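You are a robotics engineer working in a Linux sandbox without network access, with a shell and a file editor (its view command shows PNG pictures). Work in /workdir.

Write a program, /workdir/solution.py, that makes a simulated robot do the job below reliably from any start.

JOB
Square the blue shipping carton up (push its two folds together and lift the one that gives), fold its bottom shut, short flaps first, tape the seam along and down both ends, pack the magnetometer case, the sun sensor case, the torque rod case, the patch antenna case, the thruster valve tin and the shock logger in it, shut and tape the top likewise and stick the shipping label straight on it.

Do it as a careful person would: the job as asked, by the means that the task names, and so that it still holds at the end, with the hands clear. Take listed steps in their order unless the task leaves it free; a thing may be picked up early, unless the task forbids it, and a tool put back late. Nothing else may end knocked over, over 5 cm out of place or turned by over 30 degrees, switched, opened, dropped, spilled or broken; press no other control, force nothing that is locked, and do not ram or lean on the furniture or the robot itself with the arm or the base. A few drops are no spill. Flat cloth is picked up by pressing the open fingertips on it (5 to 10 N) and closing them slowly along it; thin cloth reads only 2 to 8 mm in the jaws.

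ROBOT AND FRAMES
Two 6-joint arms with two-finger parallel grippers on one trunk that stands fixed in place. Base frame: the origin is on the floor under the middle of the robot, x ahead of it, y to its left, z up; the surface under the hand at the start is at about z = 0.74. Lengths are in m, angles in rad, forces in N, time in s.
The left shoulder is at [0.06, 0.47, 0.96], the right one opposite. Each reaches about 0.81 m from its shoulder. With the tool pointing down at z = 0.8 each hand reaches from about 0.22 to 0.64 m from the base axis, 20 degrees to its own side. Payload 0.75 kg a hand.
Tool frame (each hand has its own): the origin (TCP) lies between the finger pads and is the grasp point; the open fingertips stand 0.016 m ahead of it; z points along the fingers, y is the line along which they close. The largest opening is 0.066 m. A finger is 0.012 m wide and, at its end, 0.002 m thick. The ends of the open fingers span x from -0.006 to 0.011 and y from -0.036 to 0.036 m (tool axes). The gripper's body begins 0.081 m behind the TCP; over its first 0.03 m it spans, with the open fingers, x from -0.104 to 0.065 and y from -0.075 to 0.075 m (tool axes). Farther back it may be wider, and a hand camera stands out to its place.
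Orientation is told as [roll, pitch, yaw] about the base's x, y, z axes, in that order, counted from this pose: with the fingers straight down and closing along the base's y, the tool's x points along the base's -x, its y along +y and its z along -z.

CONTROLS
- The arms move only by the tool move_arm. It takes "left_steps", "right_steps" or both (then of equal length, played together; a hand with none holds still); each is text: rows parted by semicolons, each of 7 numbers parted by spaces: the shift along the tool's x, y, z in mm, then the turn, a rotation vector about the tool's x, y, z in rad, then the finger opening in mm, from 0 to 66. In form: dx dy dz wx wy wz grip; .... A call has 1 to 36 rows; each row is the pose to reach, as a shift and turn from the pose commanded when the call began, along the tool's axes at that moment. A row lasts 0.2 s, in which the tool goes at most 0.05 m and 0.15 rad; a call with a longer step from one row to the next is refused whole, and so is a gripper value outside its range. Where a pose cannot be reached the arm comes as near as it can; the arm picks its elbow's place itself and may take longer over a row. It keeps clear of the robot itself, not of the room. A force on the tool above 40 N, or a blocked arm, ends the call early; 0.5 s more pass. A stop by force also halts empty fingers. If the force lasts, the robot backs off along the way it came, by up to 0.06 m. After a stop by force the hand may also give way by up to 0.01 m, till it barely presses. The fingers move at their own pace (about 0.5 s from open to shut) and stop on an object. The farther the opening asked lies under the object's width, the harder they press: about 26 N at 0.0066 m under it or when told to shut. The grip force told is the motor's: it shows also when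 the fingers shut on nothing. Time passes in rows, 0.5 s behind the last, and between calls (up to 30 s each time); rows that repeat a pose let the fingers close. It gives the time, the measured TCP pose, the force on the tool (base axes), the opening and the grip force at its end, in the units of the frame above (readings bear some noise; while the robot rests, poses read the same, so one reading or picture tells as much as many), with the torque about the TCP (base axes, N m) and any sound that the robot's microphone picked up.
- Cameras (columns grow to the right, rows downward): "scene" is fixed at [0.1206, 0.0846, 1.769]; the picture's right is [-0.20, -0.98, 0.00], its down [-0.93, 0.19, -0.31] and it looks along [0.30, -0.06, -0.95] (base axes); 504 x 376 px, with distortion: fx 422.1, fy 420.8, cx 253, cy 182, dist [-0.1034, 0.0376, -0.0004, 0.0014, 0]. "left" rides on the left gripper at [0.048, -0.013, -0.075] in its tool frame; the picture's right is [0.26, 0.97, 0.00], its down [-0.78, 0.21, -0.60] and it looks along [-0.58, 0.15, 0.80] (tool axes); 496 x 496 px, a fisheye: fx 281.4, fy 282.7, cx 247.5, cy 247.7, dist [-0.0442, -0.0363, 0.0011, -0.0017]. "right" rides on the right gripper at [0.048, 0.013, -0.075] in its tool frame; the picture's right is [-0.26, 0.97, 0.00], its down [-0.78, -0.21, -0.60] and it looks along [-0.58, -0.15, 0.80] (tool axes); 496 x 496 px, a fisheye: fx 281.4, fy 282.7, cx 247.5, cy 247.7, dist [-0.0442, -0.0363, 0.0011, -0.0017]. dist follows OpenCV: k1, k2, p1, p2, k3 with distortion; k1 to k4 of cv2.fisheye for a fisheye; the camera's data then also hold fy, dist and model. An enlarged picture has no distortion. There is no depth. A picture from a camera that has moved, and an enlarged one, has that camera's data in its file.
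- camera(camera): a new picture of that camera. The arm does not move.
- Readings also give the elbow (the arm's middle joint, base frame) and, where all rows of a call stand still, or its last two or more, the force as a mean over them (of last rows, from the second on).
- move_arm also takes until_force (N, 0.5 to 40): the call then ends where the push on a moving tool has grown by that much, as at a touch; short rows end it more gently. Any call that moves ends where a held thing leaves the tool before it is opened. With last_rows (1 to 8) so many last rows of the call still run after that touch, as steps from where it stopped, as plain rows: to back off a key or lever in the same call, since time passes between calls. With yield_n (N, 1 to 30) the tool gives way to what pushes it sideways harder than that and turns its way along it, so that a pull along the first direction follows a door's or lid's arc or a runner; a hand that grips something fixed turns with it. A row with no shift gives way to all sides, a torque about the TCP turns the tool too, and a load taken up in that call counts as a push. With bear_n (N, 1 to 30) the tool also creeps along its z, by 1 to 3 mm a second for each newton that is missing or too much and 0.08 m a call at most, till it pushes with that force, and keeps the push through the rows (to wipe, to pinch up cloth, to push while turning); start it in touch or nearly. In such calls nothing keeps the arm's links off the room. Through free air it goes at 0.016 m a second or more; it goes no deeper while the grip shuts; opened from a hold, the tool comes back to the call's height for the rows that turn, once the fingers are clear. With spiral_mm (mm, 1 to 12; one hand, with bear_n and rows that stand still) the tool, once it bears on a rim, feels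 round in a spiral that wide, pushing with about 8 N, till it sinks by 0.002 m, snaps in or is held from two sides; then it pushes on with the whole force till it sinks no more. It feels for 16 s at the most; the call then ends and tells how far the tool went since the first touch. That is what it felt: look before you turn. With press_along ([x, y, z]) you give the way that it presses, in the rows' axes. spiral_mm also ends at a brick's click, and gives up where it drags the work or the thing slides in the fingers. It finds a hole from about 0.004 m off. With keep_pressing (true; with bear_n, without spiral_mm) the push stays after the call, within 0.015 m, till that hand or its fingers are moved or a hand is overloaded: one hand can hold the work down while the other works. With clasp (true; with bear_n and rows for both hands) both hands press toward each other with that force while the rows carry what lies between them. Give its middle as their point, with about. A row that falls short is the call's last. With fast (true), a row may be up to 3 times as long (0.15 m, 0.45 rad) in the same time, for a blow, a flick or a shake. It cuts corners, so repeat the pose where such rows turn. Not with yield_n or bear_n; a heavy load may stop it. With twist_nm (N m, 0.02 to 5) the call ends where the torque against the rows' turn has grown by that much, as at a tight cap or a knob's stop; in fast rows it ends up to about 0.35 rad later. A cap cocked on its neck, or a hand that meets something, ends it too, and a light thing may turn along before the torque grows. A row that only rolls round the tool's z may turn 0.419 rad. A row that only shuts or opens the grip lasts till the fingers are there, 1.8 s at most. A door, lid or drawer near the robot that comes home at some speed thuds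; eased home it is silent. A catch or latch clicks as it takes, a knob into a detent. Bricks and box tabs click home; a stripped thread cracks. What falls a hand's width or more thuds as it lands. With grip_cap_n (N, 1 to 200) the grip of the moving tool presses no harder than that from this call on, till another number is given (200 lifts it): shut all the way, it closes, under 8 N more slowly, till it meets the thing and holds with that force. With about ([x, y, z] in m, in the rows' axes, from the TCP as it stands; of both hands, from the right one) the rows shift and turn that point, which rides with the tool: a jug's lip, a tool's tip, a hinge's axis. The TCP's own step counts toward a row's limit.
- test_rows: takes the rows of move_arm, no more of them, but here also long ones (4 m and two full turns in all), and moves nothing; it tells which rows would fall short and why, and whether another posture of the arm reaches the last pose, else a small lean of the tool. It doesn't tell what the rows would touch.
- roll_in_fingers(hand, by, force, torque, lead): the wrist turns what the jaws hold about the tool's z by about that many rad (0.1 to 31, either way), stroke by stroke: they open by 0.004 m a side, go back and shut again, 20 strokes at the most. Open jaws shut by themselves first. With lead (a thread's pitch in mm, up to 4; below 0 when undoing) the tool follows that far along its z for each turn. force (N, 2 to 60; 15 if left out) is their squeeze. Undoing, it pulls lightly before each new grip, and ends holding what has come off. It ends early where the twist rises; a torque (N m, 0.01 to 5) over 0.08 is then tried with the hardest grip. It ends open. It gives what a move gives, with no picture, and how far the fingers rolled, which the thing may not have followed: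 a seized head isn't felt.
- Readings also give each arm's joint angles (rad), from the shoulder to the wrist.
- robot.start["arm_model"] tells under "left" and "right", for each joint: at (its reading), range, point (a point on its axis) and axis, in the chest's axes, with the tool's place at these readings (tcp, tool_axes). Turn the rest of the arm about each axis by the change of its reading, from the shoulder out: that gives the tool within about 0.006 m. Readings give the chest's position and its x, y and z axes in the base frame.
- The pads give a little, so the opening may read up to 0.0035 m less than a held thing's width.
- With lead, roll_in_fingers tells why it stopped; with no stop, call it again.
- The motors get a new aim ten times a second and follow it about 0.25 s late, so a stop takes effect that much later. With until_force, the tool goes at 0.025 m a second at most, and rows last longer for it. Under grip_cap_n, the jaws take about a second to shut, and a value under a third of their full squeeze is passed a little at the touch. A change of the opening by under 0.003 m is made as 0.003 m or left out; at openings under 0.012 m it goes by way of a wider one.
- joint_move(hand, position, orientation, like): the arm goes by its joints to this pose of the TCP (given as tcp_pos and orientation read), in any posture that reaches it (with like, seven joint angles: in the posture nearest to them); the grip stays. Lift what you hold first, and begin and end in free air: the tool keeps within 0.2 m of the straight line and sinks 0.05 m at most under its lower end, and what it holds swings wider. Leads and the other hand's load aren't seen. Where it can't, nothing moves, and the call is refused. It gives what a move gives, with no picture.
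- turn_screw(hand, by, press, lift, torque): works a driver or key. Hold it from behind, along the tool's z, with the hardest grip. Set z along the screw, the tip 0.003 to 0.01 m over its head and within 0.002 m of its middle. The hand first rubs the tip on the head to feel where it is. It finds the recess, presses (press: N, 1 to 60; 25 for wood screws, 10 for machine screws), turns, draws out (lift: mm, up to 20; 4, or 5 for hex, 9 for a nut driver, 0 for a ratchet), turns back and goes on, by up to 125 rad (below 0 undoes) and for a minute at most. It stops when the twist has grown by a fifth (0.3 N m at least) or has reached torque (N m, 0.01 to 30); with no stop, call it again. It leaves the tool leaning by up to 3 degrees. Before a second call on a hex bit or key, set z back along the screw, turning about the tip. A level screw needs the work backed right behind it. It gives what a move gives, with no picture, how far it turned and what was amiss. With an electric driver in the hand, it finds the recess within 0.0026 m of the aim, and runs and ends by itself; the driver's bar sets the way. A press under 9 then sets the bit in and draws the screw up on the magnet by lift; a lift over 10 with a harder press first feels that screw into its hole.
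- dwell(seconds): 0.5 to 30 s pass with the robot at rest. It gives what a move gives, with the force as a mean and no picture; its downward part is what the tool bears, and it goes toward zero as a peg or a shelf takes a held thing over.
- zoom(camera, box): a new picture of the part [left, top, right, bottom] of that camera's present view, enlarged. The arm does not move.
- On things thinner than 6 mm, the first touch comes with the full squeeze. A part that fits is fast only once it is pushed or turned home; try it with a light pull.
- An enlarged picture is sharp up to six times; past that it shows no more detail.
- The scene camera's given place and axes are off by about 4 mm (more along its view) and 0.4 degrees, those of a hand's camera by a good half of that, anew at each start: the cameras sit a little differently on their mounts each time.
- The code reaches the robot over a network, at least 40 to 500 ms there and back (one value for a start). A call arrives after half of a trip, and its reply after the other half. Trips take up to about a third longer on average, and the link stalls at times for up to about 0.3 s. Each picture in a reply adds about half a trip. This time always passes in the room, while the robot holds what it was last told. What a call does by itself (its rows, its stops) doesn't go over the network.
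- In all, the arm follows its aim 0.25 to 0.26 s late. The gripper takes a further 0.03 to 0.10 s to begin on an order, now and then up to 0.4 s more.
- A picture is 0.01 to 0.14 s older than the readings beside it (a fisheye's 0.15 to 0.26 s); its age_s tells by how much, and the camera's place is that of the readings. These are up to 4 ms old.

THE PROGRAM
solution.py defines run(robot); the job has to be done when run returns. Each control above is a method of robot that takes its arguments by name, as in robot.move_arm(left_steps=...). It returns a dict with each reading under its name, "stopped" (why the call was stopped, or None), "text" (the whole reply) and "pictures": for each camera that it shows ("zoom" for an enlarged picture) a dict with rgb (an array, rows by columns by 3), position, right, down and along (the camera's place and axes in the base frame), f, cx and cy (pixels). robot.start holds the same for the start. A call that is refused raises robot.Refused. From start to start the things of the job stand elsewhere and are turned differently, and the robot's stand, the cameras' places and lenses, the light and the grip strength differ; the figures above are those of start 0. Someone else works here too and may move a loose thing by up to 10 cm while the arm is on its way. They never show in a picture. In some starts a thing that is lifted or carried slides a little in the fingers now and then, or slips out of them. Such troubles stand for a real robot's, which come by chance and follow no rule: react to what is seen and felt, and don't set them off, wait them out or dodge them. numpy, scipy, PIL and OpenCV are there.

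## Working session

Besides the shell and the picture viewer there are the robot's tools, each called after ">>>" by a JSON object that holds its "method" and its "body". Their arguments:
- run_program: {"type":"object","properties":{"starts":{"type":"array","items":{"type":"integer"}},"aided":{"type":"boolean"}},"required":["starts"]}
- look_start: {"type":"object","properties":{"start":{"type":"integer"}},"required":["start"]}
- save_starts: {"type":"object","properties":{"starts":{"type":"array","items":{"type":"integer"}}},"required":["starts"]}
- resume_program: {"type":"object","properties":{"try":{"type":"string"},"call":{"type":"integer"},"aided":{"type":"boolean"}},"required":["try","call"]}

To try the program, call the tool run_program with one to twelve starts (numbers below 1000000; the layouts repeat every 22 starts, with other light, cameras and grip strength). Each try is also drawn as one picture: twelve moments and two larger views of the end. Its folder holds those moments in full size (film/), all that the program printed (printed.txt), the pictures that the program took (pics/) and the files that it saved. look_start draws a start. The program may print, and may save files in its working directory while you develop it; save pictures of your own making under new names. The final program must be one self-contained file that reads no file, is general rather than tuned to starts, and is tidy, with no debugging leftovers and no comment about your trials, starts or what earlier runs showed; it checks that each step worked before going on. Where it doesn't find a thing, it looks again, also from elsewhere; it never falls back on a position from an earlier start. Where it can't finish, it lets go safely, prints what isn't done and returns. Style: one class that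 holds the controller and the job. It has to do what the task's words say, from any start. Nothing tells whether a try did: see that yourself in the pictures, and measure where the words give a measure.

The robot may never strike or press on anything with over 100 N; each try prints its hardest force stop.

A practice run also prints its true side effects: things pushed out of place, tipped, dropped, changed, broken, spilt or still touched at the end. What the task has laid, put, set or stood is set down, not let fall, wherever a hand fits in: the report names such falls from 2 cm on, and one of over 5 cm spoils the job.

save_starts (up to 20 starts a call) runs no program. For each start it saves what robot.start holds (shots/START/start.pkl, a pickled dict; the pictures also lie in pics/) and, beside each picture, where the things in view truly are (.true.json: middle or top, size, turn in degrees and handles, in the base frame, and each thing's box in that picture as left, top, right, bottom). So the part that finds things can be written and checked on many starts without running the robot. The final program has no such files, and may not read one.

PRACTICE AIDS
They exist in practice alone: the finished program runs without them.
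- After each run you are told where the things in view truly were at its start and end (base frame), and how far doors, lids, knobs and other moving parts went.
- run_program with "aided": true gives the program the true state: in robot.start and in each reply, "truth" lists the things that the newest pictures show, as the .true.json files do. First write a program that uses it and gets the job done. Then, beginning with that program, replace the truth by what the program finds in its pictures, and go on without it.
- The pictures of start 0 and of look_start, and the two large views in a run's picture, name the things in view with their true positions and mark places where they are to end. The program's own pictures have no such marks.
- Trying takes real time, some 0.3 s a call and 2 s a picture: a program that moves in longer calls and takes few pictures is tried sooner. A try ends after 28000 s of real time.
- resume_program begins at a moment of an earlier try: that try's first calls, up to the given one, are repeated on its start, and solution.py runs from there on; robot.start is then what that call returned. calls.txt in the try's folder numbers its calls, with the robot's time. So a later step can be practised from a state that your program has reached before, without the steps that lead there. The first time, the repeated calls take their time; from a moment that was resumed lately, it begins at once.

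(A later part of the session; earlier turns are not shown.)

```bash
cd /workdir/src; cat 40_seeing.py 50_square.py
```

```text
    # ------------------------------------------------------------ seeing

    def forget(self, key, spread=None, value=0):
        """Begin anew with one part of the estimate."""
        part = PART[key]
        self.state[part] = value
        self.doubt[part], self.doubt[:, part] = 0, 0
        self.doubt[part, part] = np.diag(np.square(SPREADS[key] if spread is None else spread))

    def expect(self, name, T, shift=0.03, turn=0.3):
        """Take a thing to lie at about this pose, unsure only of its place and its turn on the level."""
        self.base[name] = T
        self.forget(name, vec(shift, shift, 5 * EXACT, EXACT, EXACT, EXACT if name == TIN else turn))

    def where(self, name, state=None):
        """A thing's pose, as the estimate has it."""
        change, T = (self.state if state is None else state)[PART[name]], self.base[name]
        return shifted(turned(T, change[3:], T[:3, 3]), change[:3])

    def boxes(self, name, state=None, seen=False):
        """A thing's boxes, or those of them whose outline is looked for."""
        T = self.where(name, state)
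        if name != CARTON:
            return placed(T, (OUTLINES if seen else SHAPES)[name])
        shear, *upper = (self.state if state is None else state)[PART[FOLDS]]
        boxes = placed(T, carton_boxes(shear, upper, self.lower_flaps))
        boxes[:, 0, 2] += TABLE - corners(boxes)[..., 2].min() + T[2, 3] - self.base[name][2, 3]
        return boxes

    def touches_table(self, hand):
        """Correct the estimate by the hand's lower fingertip lying on the table, unless it is too far off for that."""
        T, points, axes = chain(hand, self.read_joints(hand) + self.offsets(hand))
        tip = min(apply(T, np.outer((-1, 1), (0, self.gap(hand) / 2 + 0.002, 0))), key=lambda p: p[2])
        if abs(TABLE - tip[2]) < 0.005:
            slope = np.zeros(len(self.state))
            slope[PART["zero", hand]] = slope[PART["play", hand]] = np.cross(axes, tip - points)[:, 2]
            gain = self.doubt @ slope / (slope @ self.doubt @ slope + 0.0003 ** 2)
            self.state += gain * (TABLE - tip[2])
            self.doubt -= np.outer(gain, slope @ self.doubt)

    def true_camera(self, view, state):
        """The pose that the camera of a view truly had, and how the estimate shifts and turns that."""
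        camera, T, frame = view["camera"], view["told"], view["told"][:3, :3]
        effect = np.zeros((6, len(state)))
        if camera != SCENE:
            q = view["joints"] + state[PART["zero", camera]] + state[PART["play", camera]]
            hand, points, axes = chain(camera, q)
            T = hand @ inverse(forward(camera, view["joints"])) @ T
            frame = T[:3, :3]
            by_joints = np.c_[np.cross(axes, T[:3, 3] - points), axes].T
            effect[:, PART["zero", camera]] = effect[:, PART["play", camera]] = by_joints
        effect[:, PART["mount", camera]] = np.kron(np.eye(2), frame)
        mount = state[PART["mount", camera]]
        return T @ pose(mount[:3], rot(mount[3:])), effect

    def view(self, camera, points=None, margin=0.03):
        """An enlarged picture that takes in these points, or all there is to see."""
        lens = self.lenses[camera]
        size = np.array(lens["rgb"].shape[1::-1])
        low, high = np.zeros(2), size - 1.0
        if camera != SCENE:
            self.call("dwell", seconds=0.5)
        if points is not None:
            T = camera_pose(lens) if camera == SCENE else self.at(camera) @ self.mounts[camera]
            p = apply(inverse(T), np.reshape(points, (-1, 3)))
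            pixels = lens_pixels(lens, (p[:, None] + CORNERS * (margin, margin, 0)).reshape(-1, 3))
            middle, half = (pixels.min(0) + pixels.max(0)) / 2, np.maximum(np.ptp(pixels, axis=0) / 2, size / 14)
            low, high = np.clip(middle - half, 0, size - 41), np.clip(middle + half, 40, size - 1)
        picture = self.call("zoom", camera=camera, box=[int(v) for v in (*low, *high)])["pictures"]["zoom"]
        view = dict(camera=camera, rgb=picture["rgb"], told=camera_pose(picture), f=picture["f"],
                    centre=vec(picture["cx"], picture["cy"]), joints=camera in HANDS and self.read_joints(camera))
        view["pose"] = self.true_camera(view, self.state)[0]
        body = {hand: arm_balls(hand, self.read_joints(hand) + self.offsets(hand), self.gap(hand), *self.held[hand])
                for hand in HANDS}
        if camera != SCENE:
            body[camera] = body[camera][:2 * len(FINGER)]
        balls = np.vstack(list(body.values()))
        cubes = np.concatenate([balls[:, None, :3], view["pose"][:3, :3].T * balls[:, 3, None, None]], axis=1)
        view["hidden"] = silhouette(view, cubes)
        return view

    def fit(self, name, view, reach, shown=0.35):
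        """Lay a thing's outline, of which at least some share has to be shown, on a view.

        Gives the share of it that fits, the estimate and that one's doubt.
        """
        free = np.r_[PART[name], PART[FOLDS]] if name == CARTON else np.r_[PART[name]]
        view, state, like = dict(view), self.state.copy(), likeness(name, view)
        if name in ITEMS or (name, view["camera"]) == (GUN, SCENE):
            before_it = self.boxes(CARTON)[slice(None) if view["camera"] == SCENE else UPPER_FLAPS]
            view["hidden"] = view["hidden"] | silhouette(view, grown(before_it, 0.003))
        known = np.linalg.inv(self.doubt)
        for reach in np.geomspace(max(reach, 0.004), 0.003, 3 + int(reach ** 0.5 * 25)):
            view["pose"], effect = self.true_camera(view, state)
            boxes = self.boxes(name, state, True)
            edge, share, normals = rim(view, boxes)
            if len(edge) < 12:
                return 0, self.state, self.doubt
            points = rim_points(boxes, edge, share)
            local = apply(inverse(view["pose"]), points)
            pixel = local[:, 2] / view["f"]
            miss, in_sight = find_edges(view, like, project(view, points), normals, np.maximum(reach / pixel, 3))
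            found, miss = np.isfinite(miss), np.nan_to_num(miss) * pixel
            across = np.c_[normals, -(normals * local[:, :2]).sum(1) / local[:, 2]] @ view["pose"][:3, :3].T
            slope = -np.c_[across, np.cross(points - view["pose"][:3, 3], across)] @ effect
            for i in free[np.diag(self.doubt)[free] > 2 * EXACT ** 2]:
                nudged = self.boxes(name, state + 1e-5 * (np.arange(len(state)) == i), True)
                slope[:, i] = ((rim_points(nudged, edge, share) - points) * across).sum(1) / 1e-5
            noise, step = np.hypot(0.0015, pixel) + (reach - 0.003) / 2, np.zeros(len(state))
            for _ in range(4):
                weight = found / noise ** 2 / (1 + ((miss - slope @ step) / np.maximum(reach / 3, pixel)) ** 2)
                sureness = known + slope.T * weight @ slope
                step = np.linalg.solve(sureness, slope.T @ (weight * miss) + known @ (self.state - state))
            state += step
        fits = found & (np.abs(miss - slope @ step) < 0.0015 + pixel)
        return fits.sum() / max(in_sight.sum(), shown * len(edge)), state, np.linalg.inv(sureness)

    def see(self, name, camera=SCENE, reach=0.03, shown=0.35):
        """Look at a thing that is about where it is taken to be. Tells whether it was seen there."""
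        view = self.view(camera, corners(self.boxes(name)), reach + 0.01)
        share, state, doubt = self.fit(name, view, reach, shown)
        if share >= ENOUGH:
            self.state, self.doubt = state, doubt
        return share >= ENOUGH

    def looks_like(self, name, points, camera=SCENE, margin=0.03):
        """How much each of some points looks like a thing, from 0 to 1, in a new picture."""
        view = self.view(camera, points, margin)
        return sample(likeness(name, view), project(view, points))

    def gaze(self, hand, point, distance, lean, roll):
        """Joint angles at which the hand's camera has a point ahead of the fingers; lean is outward and sideways."""
        out = unit((point - SHOULDER[hand]) * (1, 1, 0))
        along = unit(out * math.tan(lean[0]) + np.cross(UP, out) * math.tan(lean[1]) - UP)
        T = facing(point - along * distance, along, x=-rot(UP * roll) @ out)
        return solve(hand, T @ pose((-0.03, 0, 0)))

    def look_from_above(self, hand, point, distance, lean=(0.2, 0), roll=0.0):
        """Bring the hand's camera over a point, leaning outward as far as the reach needs. Tells whether it could."""
        gap = self.room(hand)
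        for further, more in itertools.product((0, 0.06, 0.12), (0, 0.2, 0.4, 0.6)):
            q = self.gaze(hand, point, distance + further, (lean[0] + more, lean[1]), roll)
            if q is not None and gap(q) > 0.04:
                self.travel(hand, q)
                return True
        return False

    def scan(self, camera, area, side=0.55):
        """Views of an area of the table, given by two corners, tile by tile."""
        counts = np.ceil(np.ptp(area, axis=0) / side).astype(int)
        size = np.ptp(area, axis=0) / counts
        tiles = [area[0] + size * index + np.outer((0, 1), size) for index in np.ndindex(*counts)]
        return [(self.view(camera, corners(box((*tile.mean(0), TABLE + 0.04), (*size, 0.08))), 0.05), tile)
                for tile in tiles]

    def seek(self, name, scan):
        """Try the places in a scan that look most like a thing. Tells whether it is at one of them."""
        before = self.state.copy(), self.doubt.copy(), self.base[name]
        turns = np.radians({CARTON: np.arange(-48, 49, 3), GUN: np.arange(0, 360, 4), LABEL: np.arange(-60, 61, 5),
                            BOARD: np.arange(-30, 31, 2), TIN: [0]}.get(name, np.arange(0, 180, 10)))
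        self.loosen(name)
        camera, places = scan[0][0]["camera"], []
        for T in ways_to_lie(name) if name in self.fallen else [self.where(name)]:
            self.expect(name, T)
            for view, tile in scan:
                found = likely_places(view, likeness(name, view), self.boxes(name, seen=True), T[:3, 3], tile, turns)
                places += [(score, pose((x, y, T[2, 3]), rot(UP * turn) @ T[:3, :3])) for score, x, y, turn in found
                           if x > self.edge]
        for _, T in sorted(places, key=lambda place: -place[0])[:4]:
            self.expect(name, T, 0.015, 0.15)
            reach = 0.015 if camera in HANDS else 0.012 if name in (CARTON, GUN) else 0.008
            if self.see(name, camera, reach, shown=0.35 if name == CARTON else 0.8):
                self.fallen.discard(name)
                return True
        self.state, self.doubt, self.base[name] = before
        return False

    def find(self, name, area, scan=None):
        """Search an area for a thing: with the scene camera, with the arms out of its way, and from the hands."""
        if self.seek(name, scan or self.scan(SCENE, area)):
            return
        free = [hand for hand in HANDS if not self.held[hand] and np.linalg.norm(self.lag(hand)) < 0.015]
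        self.park(*free)
        if self.seek(name, self.scan(SCENE, area, 0.35)):
            return
        points = level_grid(np.maximum(area[0], (self.edge, -1)) + 0.03, area[1], 0.12, TABLE).reshape(-1, 3)
        for point in sorted(points, key=lambda point: math.dist(point[:2], np.mean(area, 0))):
            for hand in sorted(free, key=lambda hand: math.dist(SHOULDER[hand], point))[:1]:
                self.park(*[other for other in free if other != hand])
                if self.look_from_above(hand, point, 0.3) and self.seek(name, self.scan(hand, around(point, 0.1))):
                    return
        self.park(*free)
        if not self.seek(name, self.scan(SCENE, WORKTOP)):
            raise Failed(f"the {name} is nowhere to be seen")

    def behind_carton(self, name):
        """Tells whether the carton is in the way of the scene camera's view of a thing on the table."""
        middle = self.where(name)[:3, 3]
        sight = beads((middle, camera_pose(self.lenses[SCENE])[:3, 3], 0.015))
        return name in (*ITEMS, GUN) and clearance(sight, self.boxes(CARTON)) < 0

    def check_place(self, name, surely=False):
        """Make sure of where a thing is, which someone may have moved. Tells whether it is where it was.

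        Unless it has to be sure, a thing behind the carton is left to be looked at by the hand that takes it.
        """
        T = self.where(name)
        self.loosen(name, 0.005, 0.05)
        if name in self.fallen or not (self.see(name, SCENE, 0.012) or self.behind_carton(name) and not surely):
            self.find(name, around(T[:3, 3], 0.15))
        return not self.has_moved(name, T)

    def expect_carton(self, T, folds, spread=STANDING):
        """Guess at the carton's pose and its folds' angles. Flaps that have never been folded stand quite straight."""
        straight = np.r_[False, np.abs(folds[1:]) < 15]
        self.expect(CARTON, T, 0.02, 0.1)
        self.forget(FOLDS, np.where(straight, 0.02, spread), np.where(straight, 0, np.radians(folds)))

    def see_guesses(self, guesses, spread=STANDING):
        """Find the carton by the best of some guesses at its pose and at the angles of its shear and upper flaps."""
        view, fits = self.view(SCENE, [T[:3, 3] for T, _ in guesses], 0.24), []
        for search in (False, True):
            for T, folds in guesses:
                self.expect_carton(T, folds, spread)
                if search:
                    self.seek(CARTON, [(view, around(T[:3, 3], 0.15))])
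                fits.append((*self.fit(CARTON, view, 0.01 if search else 0.025), self.base[CARTON]))
                if fits[-1][0] > 0.78:
                    break
            share, self.state, self.doubt, self.base[CARTON] = max(fits, key=lambda fit: fit[0])
            if share > 0.7:
                return
        self.check_place(CARTON)

    def look_round(self):
        """Make sure of where the loose things lie."""
        names = [name for name in (*ITEMS, GUN) if name in self.base]
        view = self.view(SCENE, [self.where(name)[:3, 3] for name in names], 0.1)
        for name in names:
            self.loosen(name, 0.003, 0.03)
            if self.fit(name, view, 0.008)[0] < ENOUGH:
                self.check_place(name)

    def loosen(self, name, shift=0.03, turn=0.3):
        """Allow that a thing has shifted and turned on the level."""
        T = self.where(name)
        self.expect(name, pose((*T[:2, 3], self.base[name][2, 3]), T[:3, :3]), shift, turn)

    def survey(self):
        """Find all that the job needs, and what stands round it."""
        self.park(*sorted(HANDS, key=lambda hand: abs(self.at(hand)[1, 3]), reverse=True))
        whole = self.view(SCENE, corners(box((0.5, 0, TABLE), (0.75, 1, 0))))
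        self.edge = table_edge(whole)
        self.forget(FOLDS, [0.003] + [EXACT] * 4, (rad(2), 0, 0, 0, 0))
        self.expect(CARTON, facing((0.4, 0, TABLE), (-1, 0, 0), x=(0, 1, 0)))
        middle = np.array(((0.25, -0.35), (0.65, 0.2)))
        self.find(CARTON, middle, [(whole, middle)])
        for names, area in ((ITEMS, ((0.22, -0.25), (0.74, 0.6))), ((GUN, LABEL), ((0.32, -0.68), (0.82, -0.2)))):
            scan = self.scan(SCENE, area)
            for name in names:
                self.expect(name, pose((*np.mean(area, 0), TABLE + HEIGHTS[name])))
                self.find(name, area, scan)
        self.fixtures["feeder"] = placed(self.where(LABEL), FEEDER)
        behind = np.array(((0.55, -0.35), (0.9, 0.35)))
        self.expect(BOARD, pose((*behind.mean(0), TABLE + HEIGHTS[BOARD])))
        if not (self.seek(BOARD, [(whole, behind)]) or self.seek(BOARD, self.scan(SCENE, behind))):
            del self.base[BOARD]

    def calibrate(self):
        """Learn where the joints' zero points truly are from each hand's views of the flat carton."""
        for hand, side in SIDES:
            seen = 0
            for along, distance, lean, roll in ((0.05, 0.26, (0.3, 0), 0.9), (0.12, 0.17, (0.1, 0.5), -0.3),
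                                                (0, 0.18, (0.7, 0), 0), (0.08, 0.2, (0.2, -0.5), 1.3)):
                point = apply(self.where(CARTON), (along * side, 0, 0))
                if self.look_from_above(hand, point, distance, (lean[0], lean[1] * side), roll * side):
                    seen += (self.see(CARTON, hand, 0.035)
                             or not self.check_place(CARTON) and self.see(CARTON, hand, 0.035))
            self.park(hand)
            if not seen:
                raise Failed(f"the {hand} hand's camera doesn't show the carton")

    def approach(self, name, plan):
        """Bring hands near a thing, as plan() gives their joint angles and openings, and see that it is still there."""
        for _ in range(4):
            goals = plan()
            for hand, (q, opening) in goals.items():
                self.travel(hand, q, opening)
            before = self.where(name)
            self.loosen(name, 0.004, 0.03)
            seen = [self.see(name, hand, 0.01) for hand in goals]
            if (any(seen) or self.see(name, SCENE, 0.01)) and not self.has_moved(name, before):
                return
            self.park(*goals)
            self.check_place(name, surely=True)
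        raise Failed(f"the {name} isn't where it was seen")

    def has_moved(self, name, before, by=0.014):
        return name in self.fallen or np.dot(apart(before, self.where(name)), (1, 0.05)) > by

    # ------------------------------------------------------------ squaring up

    def shear(self):
        """The angle between the carton's walls: 0 when it is flat."""
        return self.state[PART[FOLDS]][0]

    def lying(self):
        """Of the carton on its side: the middle of the wall on the table, and the way along it to the left."""
        T = self.where(CARTON)
        return vec(*(T[:2, 3] + T[:2, 0] * WIDTH / 2 * math.cos(self.shear())), TABLE), T[:3, 0]

    def sheared(self, degrees, drift=0):
        """The pose and the folds' angles of the carton on its side, opened by so much and pushed to the right."""
        foot, u = self.lying()
        middle = foot + UP * CARD - u * drift + WIDTH / 2 * (UP * math.sin(rad(degrees)) - u * math.cos(rad(degrees)))
        return facing(middle, np.cross(UP, u), x=u), (degrees, 0, 0, 0, 0)

    def see_lying(self):
        """Measure where the carton lies on its side and how far it has opened."""
        self.see_guesses([self.sheared(degrees) for degrees in (math.degrees(self.shear()), 60, 40, 20, 2, 90)], LYING)

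    def square_up(self):
        """Open the flat carton. It gives only to a push at the height of its creases, so a few heights are tried."""
        self.see_lying()
        for heights in ((0, 0), (-0.001, -0.0015), (0.001, 0.0015), (-0.001, 0.0015), (0.001, -0.0015)) * 2:
            if self.shear() < rad(12):
                self.lift_fold(heights)
            if self.shear() > rad(12):
                self.overbend()
            if self.shear() > rad(86):
                return
        raise Failed("the carton doesn't stay square")

    def at_fold(self, hand, angle, out=0.0, up=0.0):
        """A hand at its fold when the carton is sheared to so many degrees.

        The left fingers prop their fold, and in the end push the carton along. Of the right ones the lower is at
        the crease, or, with some depth, behind the wall while the upper is on the top.
        """
        (foot, u), (along, tilt, skew, drift, height, depth) = self.lying(), self.stance[hand]
        foot = foot + np.cross(UP, u) * along - u * np.interp(angle, (64, 80), (0, drift)) + UP * (height + up)
        skewed = rot(UP * rad(np.interp(angle, (50, 80), (skew, skew / 2 * (hand == LEFT))))) @ u
        if hand == LEFT:
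            tip = foot + u * (LENGTH / 2 + 0.004 + out) + UP * np.interp(angle, (54, 64), (0.0025, 0.012))
            return pointing(tip, -skewed, np.interp(angle, (70, 88), (tilt, 44 + abs(skew) / 10)), y=skewed)
        tilt = np.interp(angle, (30, 70, 100, 135), (tilt, 32, 32, 24))
        slant = max(rad(angle), SQUARE - rad(tilt))
        wall = WIDTH * (UP * math.sin(rad(angle)) - u * math.cos(rad(angle)))
        behind = depth * (ASTRIDE * math.sin(rad(tilt)) / math.sin(slant) - CARD)
        tip = foot - u * (LENGTH / 2 + 0.003 + out) + UP * CARD + wall
        tip += behind * (u * math.cos(slant) - UP * math.sin(slant))
        return pointing(tip, skewed, tilt, y=skewed) @ pose((0, ASTRIDE / 2, 0))

    def reach_folds(self, ends, drifts, heights, depth):
        """Bring the hands beside the folds, each held so that it can follow its fold up to an angle."""
        start = math.degrees(self.shear())

        def sweep(hand, choice):
            self.stance[hand] = choice
            end = ends[hand == RIGHT]
            return {hand: [self.at_fold(hand, start, 0.012, 0.05), self.at_fold(hand, start, 0.012)]
                    + [self.at_fold(hand, angle) for angle in np.linspace(start, end, 13)]
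                    + [self.at_fold(hand, end, 0.06, 0.1)]}

        def plan():
            goals = {}
            for hand, height, opening in zip(HANDS, heights, (0, ASTRIDE)):
                choices = [(along, tilt, skew, drift, height, depth)
                           for tilt in (28, 20) for skew in (0, -25, 25, -45, 45)
                           for drift in (drifts if hand == LEFT else self.stance[LEFT][3:4])
                           for along in (0, 0.035, -0.035)]
                self.stance[hand], q = self.easiest("reach the folds", choices, lambda choice: sweep(hand, choice),
                                                    CARTON, "table", opening=opening)
                goals[hand] = q[hand], opening
            return goals

        self.approach(CARTON, plan)
        return math.degrees(self.shear())

    def bend(self, angles, share=1.0, hands=HANDS, speed=0.06, rest=0):
        """Follow the folds through some angles, pushing with a share of the force that this takes."""
        paths, u = {hand: [] for hand in hands}, self.lying()[1]
        for angle in angles:
            inward = np.interp(angle, (12, 26, 60, 80, 88, 105, 135), (19, 15, 8, 8, 18, 16, 10))
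            onward = np.interp(angle, (2, 90, 135), (0, 6.5, 9))
            force = share * rot(np.cross(UP, u) * rad(angle)) @ (u * inward + UP * onward)
            for hand in hands:
                push = force if hand == RIGHT else -u * (force @ u)
                paths[hand].append(self.pressing(hand, self.at_fold(hand, angle), push))
        return self.move(paths, speed, rest)

    def leave_folds(self, degrees, *hands):
        """Draw hands back from the carton, which is then sheared by about so much."""
        u = self.lying()[1]
        self.move({hand: [shifted(self.at(hand), u * (out if hand == LEFT else -out) + UP * up)
                          for out, up in ((0.008, 0.004), (0.05, 0.08))] for hand in hands}, 0.08)
        self.expect_carton(*self.sheared(degrees, self.stance[RIGHT][3]), LYING)
        self.stance[RIGHT] = self.stance[RIGHT][:3] + (0,) + self.stance[RIGHT][4:]
        self.park(*hands)

    def lift_fold(self, heights):
        """Push the two folds together and lift the right one."""
        def span():
            return math.dist(self.at(LEFT)[:3, 3], apply(self.at(RIGHT), (0, -ASTRIDE / 2, 0)))

        start = self.reach_folds((66, 75), [0], heights, 0)
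        self.move({hand: [self.at_fold(hand, start, 0.01, 0.05), self.at_fold(hand, 1, 0.01, 0.003)]
                   for hand in HANDS}, 0.08)
        self.move({hand: self.at_fold(hand, 0, 0.01, -0.006) for hand in HANDS}, 0.012, rest=1)
        for hand in HANDS:
            self.touches_table(hand)
        self.move({hand: [self.at_fold(hand, start, 0.01), self.at_fold(hand, start)] for hand in HANDS}, 0.02)
        gives = self.bend([start], speed=0.03) and span() > LENGTH + WIDTH - 0.015
        if gives:
            before = span()
            gives = self.bend(np.linspace(start, 26, 7)[1:], speed=0.04) and 0.005 < before - span() < 0.024
            if gives and self.bend(range(30, 76, 5), rest=15):
                self.bend((68, 60, 52, 44), 0.2)
            else:
                self.bend(np.linspace(26, start, 5), 0.6)
        self.leave_folds(25 if gives else start, *HANDS)
        self.see_lying()

    def overbend(self):
        """Bend the carton far past square, as it springs back by some 50 degrees."""
        drift = np.clip(self.lying()[0][1] + 0.04, 0.04, 0.11)
        start = self.reach_folds((88, 135), drift + vec(0, 0.04, -0.04), (0, 0), 1) - 2
        self.move({hand: [self.at_fold(hand, start, 0.012, up) for up in (0.05, 0)] for hand in HANDS}, 0.06)
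        if self.bend([start], 0.5) and self.bend(np.linspace(start + 4, 88, 14)):
            self.leave_folds(88, LEFT)
            if self.bend(range(92, 138, 4), 1, [RIGHT], rest=20):
                self.bend(range(132, 95, -6), 0.6, [RIGHT])
                self.bend((92, 86), 0.1, [RIGHT])
            self.leave_folds(90, RIGHT)
        else:
            self.leave_folds(start, *HANDS)
        self.see_lying()
```

```bash
cd /workdir/src; cat 05_shapes.py 70_pack.py 80_job.py
```

```text
# ---------------------------------------------------------------- shapes
# The robot is a set of balls (x, y, z, radius). A thing is a set of boxes, each its middle and three half edges.

CORNERS = np.array([(x, y, z) for x in (-1, 1) for y in (-1, 1) for z in (-1, 1)])
EDGES = np.array([(a, b) for a in range(8) for b in range(a) if a ^ b in (1, 2, 4)])


def beads(*capsules):
    """Balls strung closely along capsules that are given as (from, to, radius)."""
    return np.array([[*p, r] for a, b, r in capsules
                     for p in np.linspace(a, b, 1 + math.ceil(math.dist(a, b) / max(r, 0.012)))])


def box(middle, size):
    return np.array([[middle, *np.diag(size) / 2]], float)


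def placed(T, boxes):
    return np.concatenate([apply(T, boxes[:, :1]), boxes[:, 1:] @ T[:3, :3].T], axis=1)


def grown(boxes, by):
    return np.concatenate([boxes[:, :1], boxes[:, 1:] + unit(boxes[:, 1:]) * by], axis=1)


def drum(middle, radius, height, sides=24):
    """An upright cylinder, as boxes that cross in its axis."""
    slat = box((0, 0, 0), (2 * radius * math.cos(math.pi / sides / 2), 2 * math.pi * radius / sides, height))
    return np.vstack([placed(upright(middle, 2 * math.pi * k / sides), slat) for k in range(sides // 2)])


def corners(boxes):
    return boxes[:, :1] + CORNERS @ boxes[:, 1:]


def resting_on(T, like):
    """A pose at the place and the turn on the level of one pose, and at the height and the tilt of another."""
    turn = T[:3, :3] @ like[:3, :3].T
    yaw = math.atan2(turn[1, 0] - turn[0, 1], turn[0, 0] + turn[1, 1])
    return pose((*T[:2, 3], like[2, 3]), rot(UP * yaw) @ like[:3, :3])


def balls_round(boxes, radius=0.012):
    """Balls along the edges of boxes."""
    return beads(*[(a, b, radius) for a, b in corners(boxes)[:, EDGES].reshape(-1, 2, 3)]) * (1, 1, 1, 0.3)


def clearance(balls, boxes):
    """The least gap between some balls and some boxes."""
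    half = np.linalg.norm(boxes[:, 1:], axis=2)
    axes = boxes[:, 1:] / half[..., None]
    local = (balls[:, :3] @ axes.reshape(-1, 3).T).reshape(len(balls), -1, 3) - (axes * boxes[:, :1]).sum(2)
    return (np.linalg.norm(np.maximum(np.abs(local) - half, 0), axis=2) - balls[:, 3:]).min()


FINGER = beads(*[((0, 0.001, -0.006), (side * 0.013, 0.009, -0.045), 0.007) for side in (-1, 1)],
               *[((side * 0.017, 0.013, -0.064), (side * 0.01, 0.012, -0.085), 0.012) for side in (-1, 1)])
RAIL = corners(box((0, 0, -0.107), (0.035, 0.148, 0.021)))[0]
PALM = np.vstack([np.c_[RAIL, [0.001] * 8],
                  beads(*[((x, -0.063, -0.107), (x, 0.063, -0.107), 0.012) for x in (-0.007, 0.007)],
                        ((0, 0, -0.135), (0, 0, -0.2), 0.037), ((-0.04, 0, -0.145), (-0.084, 0, -0.13), 0.029),
                        ((0.055, -0.016, -0.102), (0.055, 0.016, -0.102), 0.014))])


def finger_balls(opening):
    finger = FINGER + (0, opening / 2, 0, 0)
    return np.vstack([finger, finger * (1, -1, 1, 1)])


def arm_balls(hand, q, opening, *held):
    """The fingers, the rest of the gripper, what it holds, and the arm."""
    T, (shoulder, _, elbow, wrist, _, _), _ = chain(hand, q)
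    near = np.vstack([finger_balls(opening), PALM, *held])
    links = np.vstack([np.linspace(shoulder, elbow, 7), np.linspace(elbow, wrist, 9)])
    return np.vstack([np.c_[apply(T, near[:, :3]), near[:, 3]], np.c_[links, [0.06] * 8 + [0.04] * 8]])


# The carton's frame lies in its middle, x along its length and z toward the flaps that are worked on. Its sides are
# counted from the long one at -y, anticlockwise. Flaps are at 0 when straight and at 90 degrees when shut.
CARD, LENGTH, WIDTH, FLAP = 0.0035, 0.24, 0.17, 0.0855
HINGE, NOTCH = (0.0505, 0.047), (0.0024, 0.004)  # of long and short flaps: their creases' height, the cut at each end
SQUARE, TOP, FLOOR = rad(90), HINGE[0] + CARD / 2, CARD / 2 - HINGE[1]
UPPER_FLAPS = slice(1, None, 3)
ASTRIDE, CLASP = 0.036, 0.06  # the openings with which the fingers span a fold and hold the carton

# Places (x, y, yaw) to choose from for the carton: across between the hands, and aslant for the tape gun's stroke.
ACROSS = [(x, y, yaw) for x, yaw in ((0, 90), (0.03, 90), (0, 105), (0, 75), (0.07, 90))
          for y in (0, -0.04, 0.04, -0.08, -0.12, -0.16)]
ASLANT = [(x, y, yaw)
          for x, yaw in ((0, 145), (0, 135), (0.03, 135), (0.03, 145), (-0.025, 145), (0.03, 125), (0.06, 130))
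          for y in (-0.1, -0.13, -0.07, -0.16, -0.19)]


def carton_boxes(shear, upper, lower):
    """Each side's wall, upper and lower flap, for the angle between the walls and the angles of the flaps."""
    side = WIDTH * heading(shear)
    nooks = np.array([vec(x * LENGTH, 0, 0) + y * side for x, y in ((-1, -1), (1, -1), (1, 1), (-1, 1))]) / 2
    boxes = []
    for i, (a, b) in enumerate(zip(nooks, np.roll(nooks, -1, 0))):
        along = unit(b - a)
        out = vec(along[1], -along[0], 0)
        middle = (a + b + out * CARD) / 2
        boxes.append([middle, (b - a) / 2 + along * 0.001, UP * HINGE[i % 2], out * CARD / 2])
        for z, angle in ((UP, upper[i]), (-UP, lower)):
            flap = (z * math.cos(angle) - out * math.sin(angle)) * FLAP / 2
            boxes.append([middle + z * HINGE[i % 2] + flap, (b - a) / 2 - along * NOTCH[i % 2], flap,
                          (out * math.cos(angle) + z * math.sin(angle)) * CARD / 2])
    return np.array(boxes)


CARTON, GUN, TAPE, LABEL, BOARD = "carton", "tape gun", "tape", "shipping label", "instruction board"
ITEMS = {"magnetometer case": (0.075, 0.05, 0.028), "sun sensor case": (0.07, 0.045, 0.026),
         "torque rod case": (0.1, 0.028, 0.028), "patch antenna case": (0.055, 0.052, 0.022),
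         "thruster valve tin": (0.048, 0.048, 0.032), "shock logger": (0.06, 0.036, 0.02)}
MAGNETOMETER, SUN_SENSOR, ROD, ANTENNA, TIN, LOGGER = ITEMS
SLOTS = {MAGNETOMETER: (-0.074, -0.036), SUN_SENSOR: (0.007, -0.036), ANTENNA: (0.079, -0.036),
         ROD: (-0.062, 0.028), TIN: (0.02, 0.033), LOGGER: (0.081, 0.03)}  # their places on the carton's floor
PITCHES = (0, -12, 12, -24, 24, -36, -45)  # the hand's leans, in degrees, with which they may be taken
LABEL_SIZE = (0.114, 0.076, 0.0004)

# The two drawings of the finished carton at the foot of the instruction board, by which that board is found.
BOARD_FIGURES = np.vstack([box((0, -0.1, 0.045), (0.0004, 0.095, 0.069)),
                           [[(0, 0.101, 0.0495), (0, 0.0313, 0.0117), (0, 0, 0.0145), (0, 0.0163, -0.012)]]])

# The tape gun's frame has x from its handle to its roller, and z up while it lies right side up.
ROLL, ROLLER, NOSE = vec(0.037, 0.01, 0), vec(0.141, -0.049, 0), vec(0.145, -0.05, -0.029)
HANDLE_END = vec(-0.085, -0.0175, 0)
GUN_PITCH, DANGLING = 50, 114  # the degrees by which it dips when held for taping, and when hung by its handle's end
STEEP = 70  # the steepest that it is tipped onto its nose
GUN_GRASP = facing((-0.046, -0.0175, -0.01), -UP, x=(1, 0, 0))
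GUN_HOLD = turned(GUN_GRASP, (0, -rad(GUN_PITCH), 0), backed(GUN_GRASP, TIP)[:3, 3])

# Each thing's boxes, those of them whose outline is looked for, and the height of its middle over the table.
SHAPES = {name: box((0, 0, 0), size) for name, size in ITEMS.items()}
SHAPES[TIN] = drum((0, 0, 0), ITEMS[TIN][0] / 2, ITEMS[TIN][2])
SHAPES[LABEL] = box((0, 0, 0), LABEL_SIZE)
SHAPES[BOARD] = placed(pitched(29), box((0.05, 0, 0.15), (0.1, 0.42, 0.305)))
SHAPES[GUN] = np.vstack([box((-0.0866, -0.017, 0.001), (0.13, 0.0185, 0.03)), drum(ROLL, 0.053, 0.0535),
                         drum(ROLLER, 0.0115, 0.0565, 8),
                         placed(upright((0.092, 0.016, 0), rad(-61)), box((0, 0, 0), (0.078, 0.001, 0.053))),
                         placed(upright((0.13, -0.029, 0), rad(-29)), box((0, 0, 0), (0.045, 0.001, 0.053)))])
OUTLINES = {**SHAPES, **{name: box((0, 0, 0), np.subtract(size, 0.0016)) for name, size in ITEMS.items()},
            TIN: drum((0, 0, ITEMS[TIN][2] / 2 - 0.0005), ITEMS[TIN][0] / 2, 0.001),
            BOARD: placed(pitched(29), BOARD_FIGURES)}
HEIGHTS = {GUN: 0.029, LABEL: 0.075, BOARD: 0.002, **{name: size[2] / 2 for name, size in ITEMS.items()}}

# The label's feeder, in the label's frame; the robot's own stand; the corners of the part of the table to search.
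FEEDER = box((0.028, 0, -0.039), (0.125, 0.125, 0.074))
PLATFORM = np.vstack([box((-0.12, 0, 0.533), (0.6, 1.4, 0.6)), box((-0.27, 0, 1.3), (0.16, 0.16, 1))])
WORKTOP = ((0.2, -0.72), (0.85, 0.72))


def ways_to_lie(name):
    """The poses in which a thing that falls may come to rest on the table."""
    turns = {GUN: [pitched(-21.6) @ rolled(-90), pitched(-6.7) @ rolled(90), pitched(-3.6) @ rolled(180)], TIN: []}
    turns = [pose(), *turns.get(name, [rolled(90), pitched(90)])]
    return [shifted(T, UP * (TABLE - corners(placed(T, SHAPES[name]))[..., 2].min())) for T in turns]

    # ------------------------------------------------------------ packing

    def item_grasps(self, name, pitches):
        """Ways (hand pose in the thing's frame, width, pitch) to take a thing from the table by two of its sides."""
        T = self.where(name)
        edges = [edge for edge in self.boxes(name)[:, 1:].reshape(-1, 3)
                 if abs(edge[2]) < 0.002 and 0.009 < math.hypot(*edge) < 0.029]
        for roll, pitch, edge, sign in itertools.product((0, 12, -12), pitches, edges, (1, -1)):
            tip = (*T[:2, 3], TABLE + 0.006 + 0.00011 * abs(pitch) + 0.0005 * abs(roll))
            H = facing(tip, -UP, y=edge * sign) @ rolled(roll) @ pitched(pitch)
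            yield inverse(T) @ H, 2 * math.hypot(*edge), pitch

    def best_grasp(self, name, then=lambda hand, grasp: 1):
        """The easiest (ease, hand, grasp, joint angles over it); then(hand, grasp) tells how easy it is to go on."""
        T, best = self.where(name), (0,)

        def path(grasp):
            H = T @ grasp[0]
            return {hand: [backed(H, 0.085), H, shifted(backed(H, 0.03), UP * 0.03)]}

        hands = sorted(HANDS, key=lambda hand: math.dist(SHOULDER[hand], T[:3, 3]))
        for hand, pitch in itertools.product(hands, PITCHES):
            grasps = list(self.item_grasps(name, [pitch]))
            try:
                grasp, q = self.easiest("take the " + name, grasps, path, name, "table", least=1.2 * best[0], most=0.7,
                                        opening=grasps[0][1] + 0.018)
            except Failed:
                continue
            ease = min(self.ease, then(hand, grasp))
            if ease > 1.2 * best[0]:
                best = ease, hand, grasp, q[hand]
        return best

    def glide(self, hand, path, speed, slack=0.008):
        """Lead a hand along a path. Tells whether nothing holds it back at the end."""
        return self.move({hand: path}, speed, rest=1) and np.linalg.norm(self.lag(hand)) < slack

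    def pick(self, name, *then):
        """Take a thing up from the table. Gives the hand that holds it, and the grasp."""
        chosen = []

        def plan():
            ease, *chosen[:] = self.best_grasp(name, *then)
            if not ease:
                raise Failed(f"there is no room to take the {name}")
            self.park(OTHER[chosen[0]])
            return {chosen[0]: (chosen[2], chosen[1][1] + 0.018)}

        self.approach(name, plan)
        hand, (hold, width, _), _ = chosen
        H = self.where(name) @ hold
        if not (self.glide(hand, [backed(H, 0.035), backed(H, 0.012)], 0.07) and self.glide(hand, H, 0.03)):
            raise Failed(f"the fingers don't get round the {name}")
        self.set_grip({hand: 0})
        if abs(self.gap(hand) - width) > 0.006:
            raise Failed(f"the {name} isn't between the fingers")
        self.hold(hand, name, hold)
        self.move({hand: [shifted(H, UP * 0.012), shifted(backed(H, 0.03), UP * 0.03)]}, 0.05)
        return chosen[:2]

    def put(self, hand, name, path, q):
        """Take what a hand holds down a path, set it on what it meets in the last stretch, and go back the same way.

        Gives the thing's pose, once the hand's camera has shown that it, and not bare card, is there.
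        """
        self.travel(hand, q)
        if not self.glide(hand, path[1:-1], 0.07, 0.012):
            raise Failed(f"something is in the way of the {name}")
        for t in (0.35, 0.7, 1):
            if not self.glide(hand, blend(path[-2], path[-1], t), 0.03):
                break
        T = self.at(hand) @ inverse(self.holds[name])
        self.let_go(hand, self.gap(hand) + 0.013)
        self.move({hand: path[-2]}, 0.07)
        top = apply(T, circle(UP * ITEMS[name][2] / 2, 0.009))
        bare = self.looks_like(CARTON, top, hand, 0.05).mean() > 0.7
        self.move({hand: path[-3::-1]}, 0.07)
        if bare:
            self.expect(name, T)
            self.fallen.add(name)
            raise Failed(f"the {name} isn't where it was set down")
        return T

    def draw_nearer(self, name):
        """Draw a thing toward a shoulder, with the fingertips pressed on its top, if there is room for that."""
        T, boxes, others = self.where(name), self.boxes(name), self.surroundings(name, "table")
        top, balls = vec(*T[:2, 3], corners(boxes)[..., 2].max()), balls_round(boxes)

        def shift(hand, turn):
            return rot(UP * rad(turn)) @ unit((SHOULDER[hand] - top) * (1, 1, 0)) * 0.09

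        def path(choice):
            hand, turn, tilt, swivel = choice
            by = shift(hand, turn)
            H = pointing(top - unit(by) * min(ITEMS[name][:2]) / 4, -unit(shift(hand, swivel)), tilt, x=-UP)
            return {hand: [shifted(backed(H, 0.04), UP * 0.04), shifted(H, UP * 0.008), H, shifted(H, by),
                           shifted(H, by + UP * 0.05)]}

        choices = [(hand, turn, tilt, swivel) for turn in (0, 25, -25, 50, -50) for hand in HANDS
                   if min(clearance(balls + (*shift(hand, turn) * t, 0), others) for t in (0.3, 0.6, 1)) > 0.003
                   for tilt in (30, 40, 50) for swivel in (0, 25, -25)]
        try:
            choice, q = self.easiest("", choices, path, name, opening=0.016, least=0.2, most=0.6)
        except Failed:
            return
        hand = choice[0]
        _, over, first, last, away = path(choice)[hand]
        self.park(OTHER[hand])
        self.travel(hand, q[hand], 0.016)
        self.move({hand: over}, 0.06)
        self.move({hand: [self.pressing(hand, H, -UP * 6) for H in (first, last)] + [away]}, 0.03)
        self.expect(name, shifted(T, shift(*choice[:2])))
        self.park(hand)
        self.check_place(name)

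    def set_aside(self, name, ease):
        """Move a thing to where it is out of the way and easy to reach, if ease() is low and that can be done."""
        if name in self.fallen:
            self.check_place(name)
        for _ in range(2):
            if ease() < 0.3 and self.best_grasp(name)[0] < 0.3:
                self.draw_nearer(name)
        if ease() < 0.3 and self.best_grasp(name)[0]:
            self.put_aside(self.pick(name)[0])

    def put_aside(self, hand):
        """Set what a hand holds down on a free place that is easy to reach."""
        name = self.holding[hand]
        T, hold = self.taken_from[name], self.holds[name]
        taken = np.vstack([self.surroundings("table", "platform"), self.work_space()])

        def path(choice):
            place, turn = choice
            H = turned(T @ hold, UP * turn, T[:3, 3])
            H = shifted(H, place - T[:3, 3] - UP * 0.001)
            return {hand: [shifted(backed(H, 0.03), UP * 0.04), shifted(H, UP * 0.02), H]}

        places = [p for p in level_grid((self.edge + 0.07, -0.6), (0.6, 0.6), 0.025, T[2, 3]).reshape(-1, 3)
                  if 0.3 < math.dist(p[:2], SHOULDER[hand][:2]) < 0.53]
        places.sort(key=lambda p: math.dist(p, T[:3, 3]) - 8 * min(clearance(vec(*p, 0)[None], taken), 0.085))
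        lying = azimuth((T @ hold)[:3, 0])
        choices = [(p, azimuth(SHOULDER[hand] - p) - lying + rad(turn)) for p in places[:12] for turn in (0, 60, -60)]
        choice, q = self.easiest("set down the " + name, choices, path, "table", most=0.6)
        self.expect(name, resting_on(self.put(hand, name, path(choice)[hand], q[hand]), T))
        self.park(hand)
        self.check_place(name)

    def work_space(self, longer=0.07, wider=0.11, ahead=0.02):
        """Where the carton is going to stand, with a margin."""
        x, y = self.spots(ACROSS)[0][:2, 3]
        return box((x + ahead, y, TABLE), (WIDTH + wider, LENGTH + longer, 0.4))

    def make_room(self):
        """Clear the carton's place, and bring in what would be hard to reach once it stands there."""
        def ease():
            carton, self.fixtures[CARTON] = self.base.pop(CARTON), self.work_space(0.04, 0.04, 0)
            ease = self.best_grasp(name)[0]
            self.base[CARTON] = carton
            del self.fixtures[CARTON]
            return ease * (clearance(balls_round(self.boxes(name)), self.work_space()) > 0)

        self.look_round()
        for name in ITEMS:
            if not self.attempt(self.set_aside, name, ease):
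                self.clear_hands()

    def slot_search(self, hand, name, grasp, T):
        """Ways for a held thing into its slot.

        The gripper's rail is nearly as wide as the carton. So the hand leans to the slot, and keeps each end of the
        rail away from its flap while that end passes the rim.
        """
        (x, y), (hold, width, own) = SLOTS[name], grasp
        ends = carton_boxes(SQUARE, np.zeros(4), SQUARE)[[3, 4, 9, 10]]
        body = np.vstack([finger_balls(width + 0.013), PALM])

        def path(choice):
            sign, pitch, lean = choice
            roll = math.degrees(math.asin(y / (0.112 * math.cos(rad(pitch)))))
            R = rolled(roll) @ facing((0, 0, 0), -UP, y=(0, sign, 0)) @ pitched(pitch)
            thing = corners(placed(R @ inverse(hold), SHAPES[name])).reshape(-1, 3)
            low = shifted(R, vec(x, y, FLOOR - thing[:, 2].min()) - thing.mean(0) * (1, 1, 0))
            to_rim = HINGE[0] + FLAP - np.sort(apply(low, RAIL)[:, 2].reshape(2, 2, 2).min(axis=(0, 2)))
            first, second = [shifted(low, (0, aside * np.sign(y), up))
                             for aside, up in zip((0.005, -0.008), to_rim + (-0.005, 0.008))]
            high = turned(first, (0, rad(lean) * (1 if hand == LEFT else -1), 0), first[:3, 3])
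            high = shifted(high, (-0.3 * x, 0, 0.215 - to_rim[0]))
            return [high, blend(high, first, 0.5), first, second, shifted(low, UP * 0.04), low]

        def margin(choice):
            return min(clearance(np.c_[apply(H, body[:, :3]), body[:, 3]], ends) for H in path(choice))

        pitches = [own + more for more in (0, 6, -6, 12, -12, 18, -18, 24, -24)
                   if -37 < own + more < 31 and ITEMS[name][0] * abs(more) < 1.5]
        choices = ((sign, pitch, lean) for least, most in ((0.011, 1), (0.004, 0.011)) for pitch in pitches
                   for lean in (0, 15, 30) for sign in (1, -1) if least < margin((sign, pitch, lean)) <= most)
        return choices, lambda choice: {hand: [T @ H for H in path(choice)]}, width

    def ease_of_packing(self, T, most=0.9):
        """How easy it is to put in the things that are left, with the carton at a pose."""
        for name in filter(self.base.__contains__, ITEMS):
            hand = min(HANDS, key=lambda hand: math.dist(SHOULDER[hand], self.where(name)[:3, 3]))
            most = max(self.ease_of(self.slot_search(hand, name, next(self.item_grasps(name, [pitch])), T), most=most)
                       for pitch in (12, -24))
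        return most

    def fell_in(self, name):
        """Tells whether a thing that slipped out of the hand went into the carton."""
        def over_carton(margin):
            place = apply(inverse(self.where(CARTON)), self.where(name)[:3, 3])
            return (np.abs(place[:2]) < vec(LENGTH, WIDTH) / 2 + margin).all()

        likely = over_carton(0.05)
        try:
            self.check_place(name)
        except Failed:
            if likely:
                return True
            raise
        return over_carton(0)

    def pack(self, name):
        """Set a thing down in its slot, after moving it or the carton if either is hard to reach."""
        def ease(hand, grasp):
            return self.ease_of(self.slot_search(hand, name, grasp, self.where(CARTON)), most=0.7)

        if name in self.fallen and self.fell_in(name):
            del self.base[name]
            return
        self.check_place(name)
        if self.best_grasp(name, ease)[0] < 0.3:
            self.see_carton()
            if self.ease_of_packing(self.where(CARTON)) < 0.3:
                self.park(*HANDS)
                self.slide_open(ACROSS, self.ease_of_packing)
            self.set_aside(name, lambda: self.best_grasp(name, ease)[0])
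        hand, grasp = self.pick(name, ease)
        self.see_carton()
        choices, path, _ = self.slot_search(hand, name, grasp, self.where(CARTON))
        choice, q = self.easiest("pack the " + name, choices, path, CARTON, most=0.7, laden=False)
        self.put(hand, name, path(choice)[hand], q[hand])

    # ------------------------------------------------------------ the job

    def shut_and_tape(self):
        """Fold the upper flaps, the short ones first, and tape them, going on from where they are seen to be."""
        half_done = [(a, 88, b, 88) for a, b in ((0, 0), (48, 48), (90, 48), (48, 90))]
        self.see_carton(self.flaps(), *half_done, (0, 0, 0, 0))
        if self.flaps()[1::2].min() < 76:
            self.fold_short_flaps()
        if self.flaps()[::2].max() < 20:
            self.slide_open(ASLANT, self.ease_of_taping)
        self.fold_long_flaps()
        self.take_gun()
        self.lay_tape()

    def turn_over(self):
        """Stand the carton on its taped bottom, where it is easy to pack."""
        if not self.lower_flaps:
            self.lower_flaps = SQUARE
            self.expect_carton(self.where(CARTON) @ rolled(180), (90, 0, 0, 0, 0))
        self.make_room()
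        self.stand_up(self.ease_of_packing)

    def clear_hands(self):
        """Draw the hands back from what they touch, lay down what they hold, and park them."""
        for hand in sorted(HANDS, key=lambda hand: bool(self.holding[hand])):
            name, T = self.holding[hand], self.at(hand)
            if not name and self.reading[hand + "_grip_force"] > 5:
                self.let_go(hand, self.gap(hand) + 0.015)
            path = [T, backed(T, 0.008), shifted(backed(T, 0.012), UP * 0.06)]
            if T[2, 3] < 1 and rehearse(hand, path, start=self.posture(hand))[0]:
                self.move({hand: path}, 0.06)
            if name == GUN:
                self.lift_gun()
                self.put_gun_back()
            elif name in ITEMS:
                self.put_aside(hand)
            self.park(hand)

    def attempt(self, step, *arguments):
        """Do a step. After a mishap, clear the hands and begin it anew. Tells whether it got done."""
        for again in range(4):
            try:
                if again:
                    self.clear_hands()
                step(*arguments)
                return True
            except (Failed, self.robot.Refused, LookupError, ValueError, cv2.error) as mishap:
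                print(f"Mishap: {mishap}.")
        return False

    def steps(self):
        """The job, as (what it is in words, the step, its arguments)."""
        return [("find the things", self.survey), ("check the arms by their cameras", self.calibrate),
                ("make room", self.make_room), ("square the carton up", self.square_up),
                ("stand it bottom up", self.stand_up), ("shut and tape its bottom", self.shut_and_tape),
                ("put the tape gun down", self.return_gun), ("turn the carton over", self.turn_over),
                *[("pack the " + name, self.pack, name) for name in ITEMS],
                ("shut and tape the top", self.shut_and_tape), ("put the tape gun back", self.return_gun),
                ("stick the label on", self.label), ("see that the label is straight", self.check_label)]

    def do_job(self):
        """Do the steps in their order, up to one that fails; a tape gun that is astray doesn't hold up the rest."""
        undone, stuck = [], False
        for words, step, *arguments in self.steps():
            if stuck or not self.attempt(step, *arguments):
                undone.append(words)
                stuck = stuck or step != self.return_gun
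        if self.holding[RIGHT] == LABEL:
            self.attempt(self.return_label)
        self.attempt(self.clear_hands)
        print(f"Not done: {'; '.join(undone)}." if undone else "The carton is packed, taped and labelled.")


def run(robot):
    Packer(robot).do_job()
```

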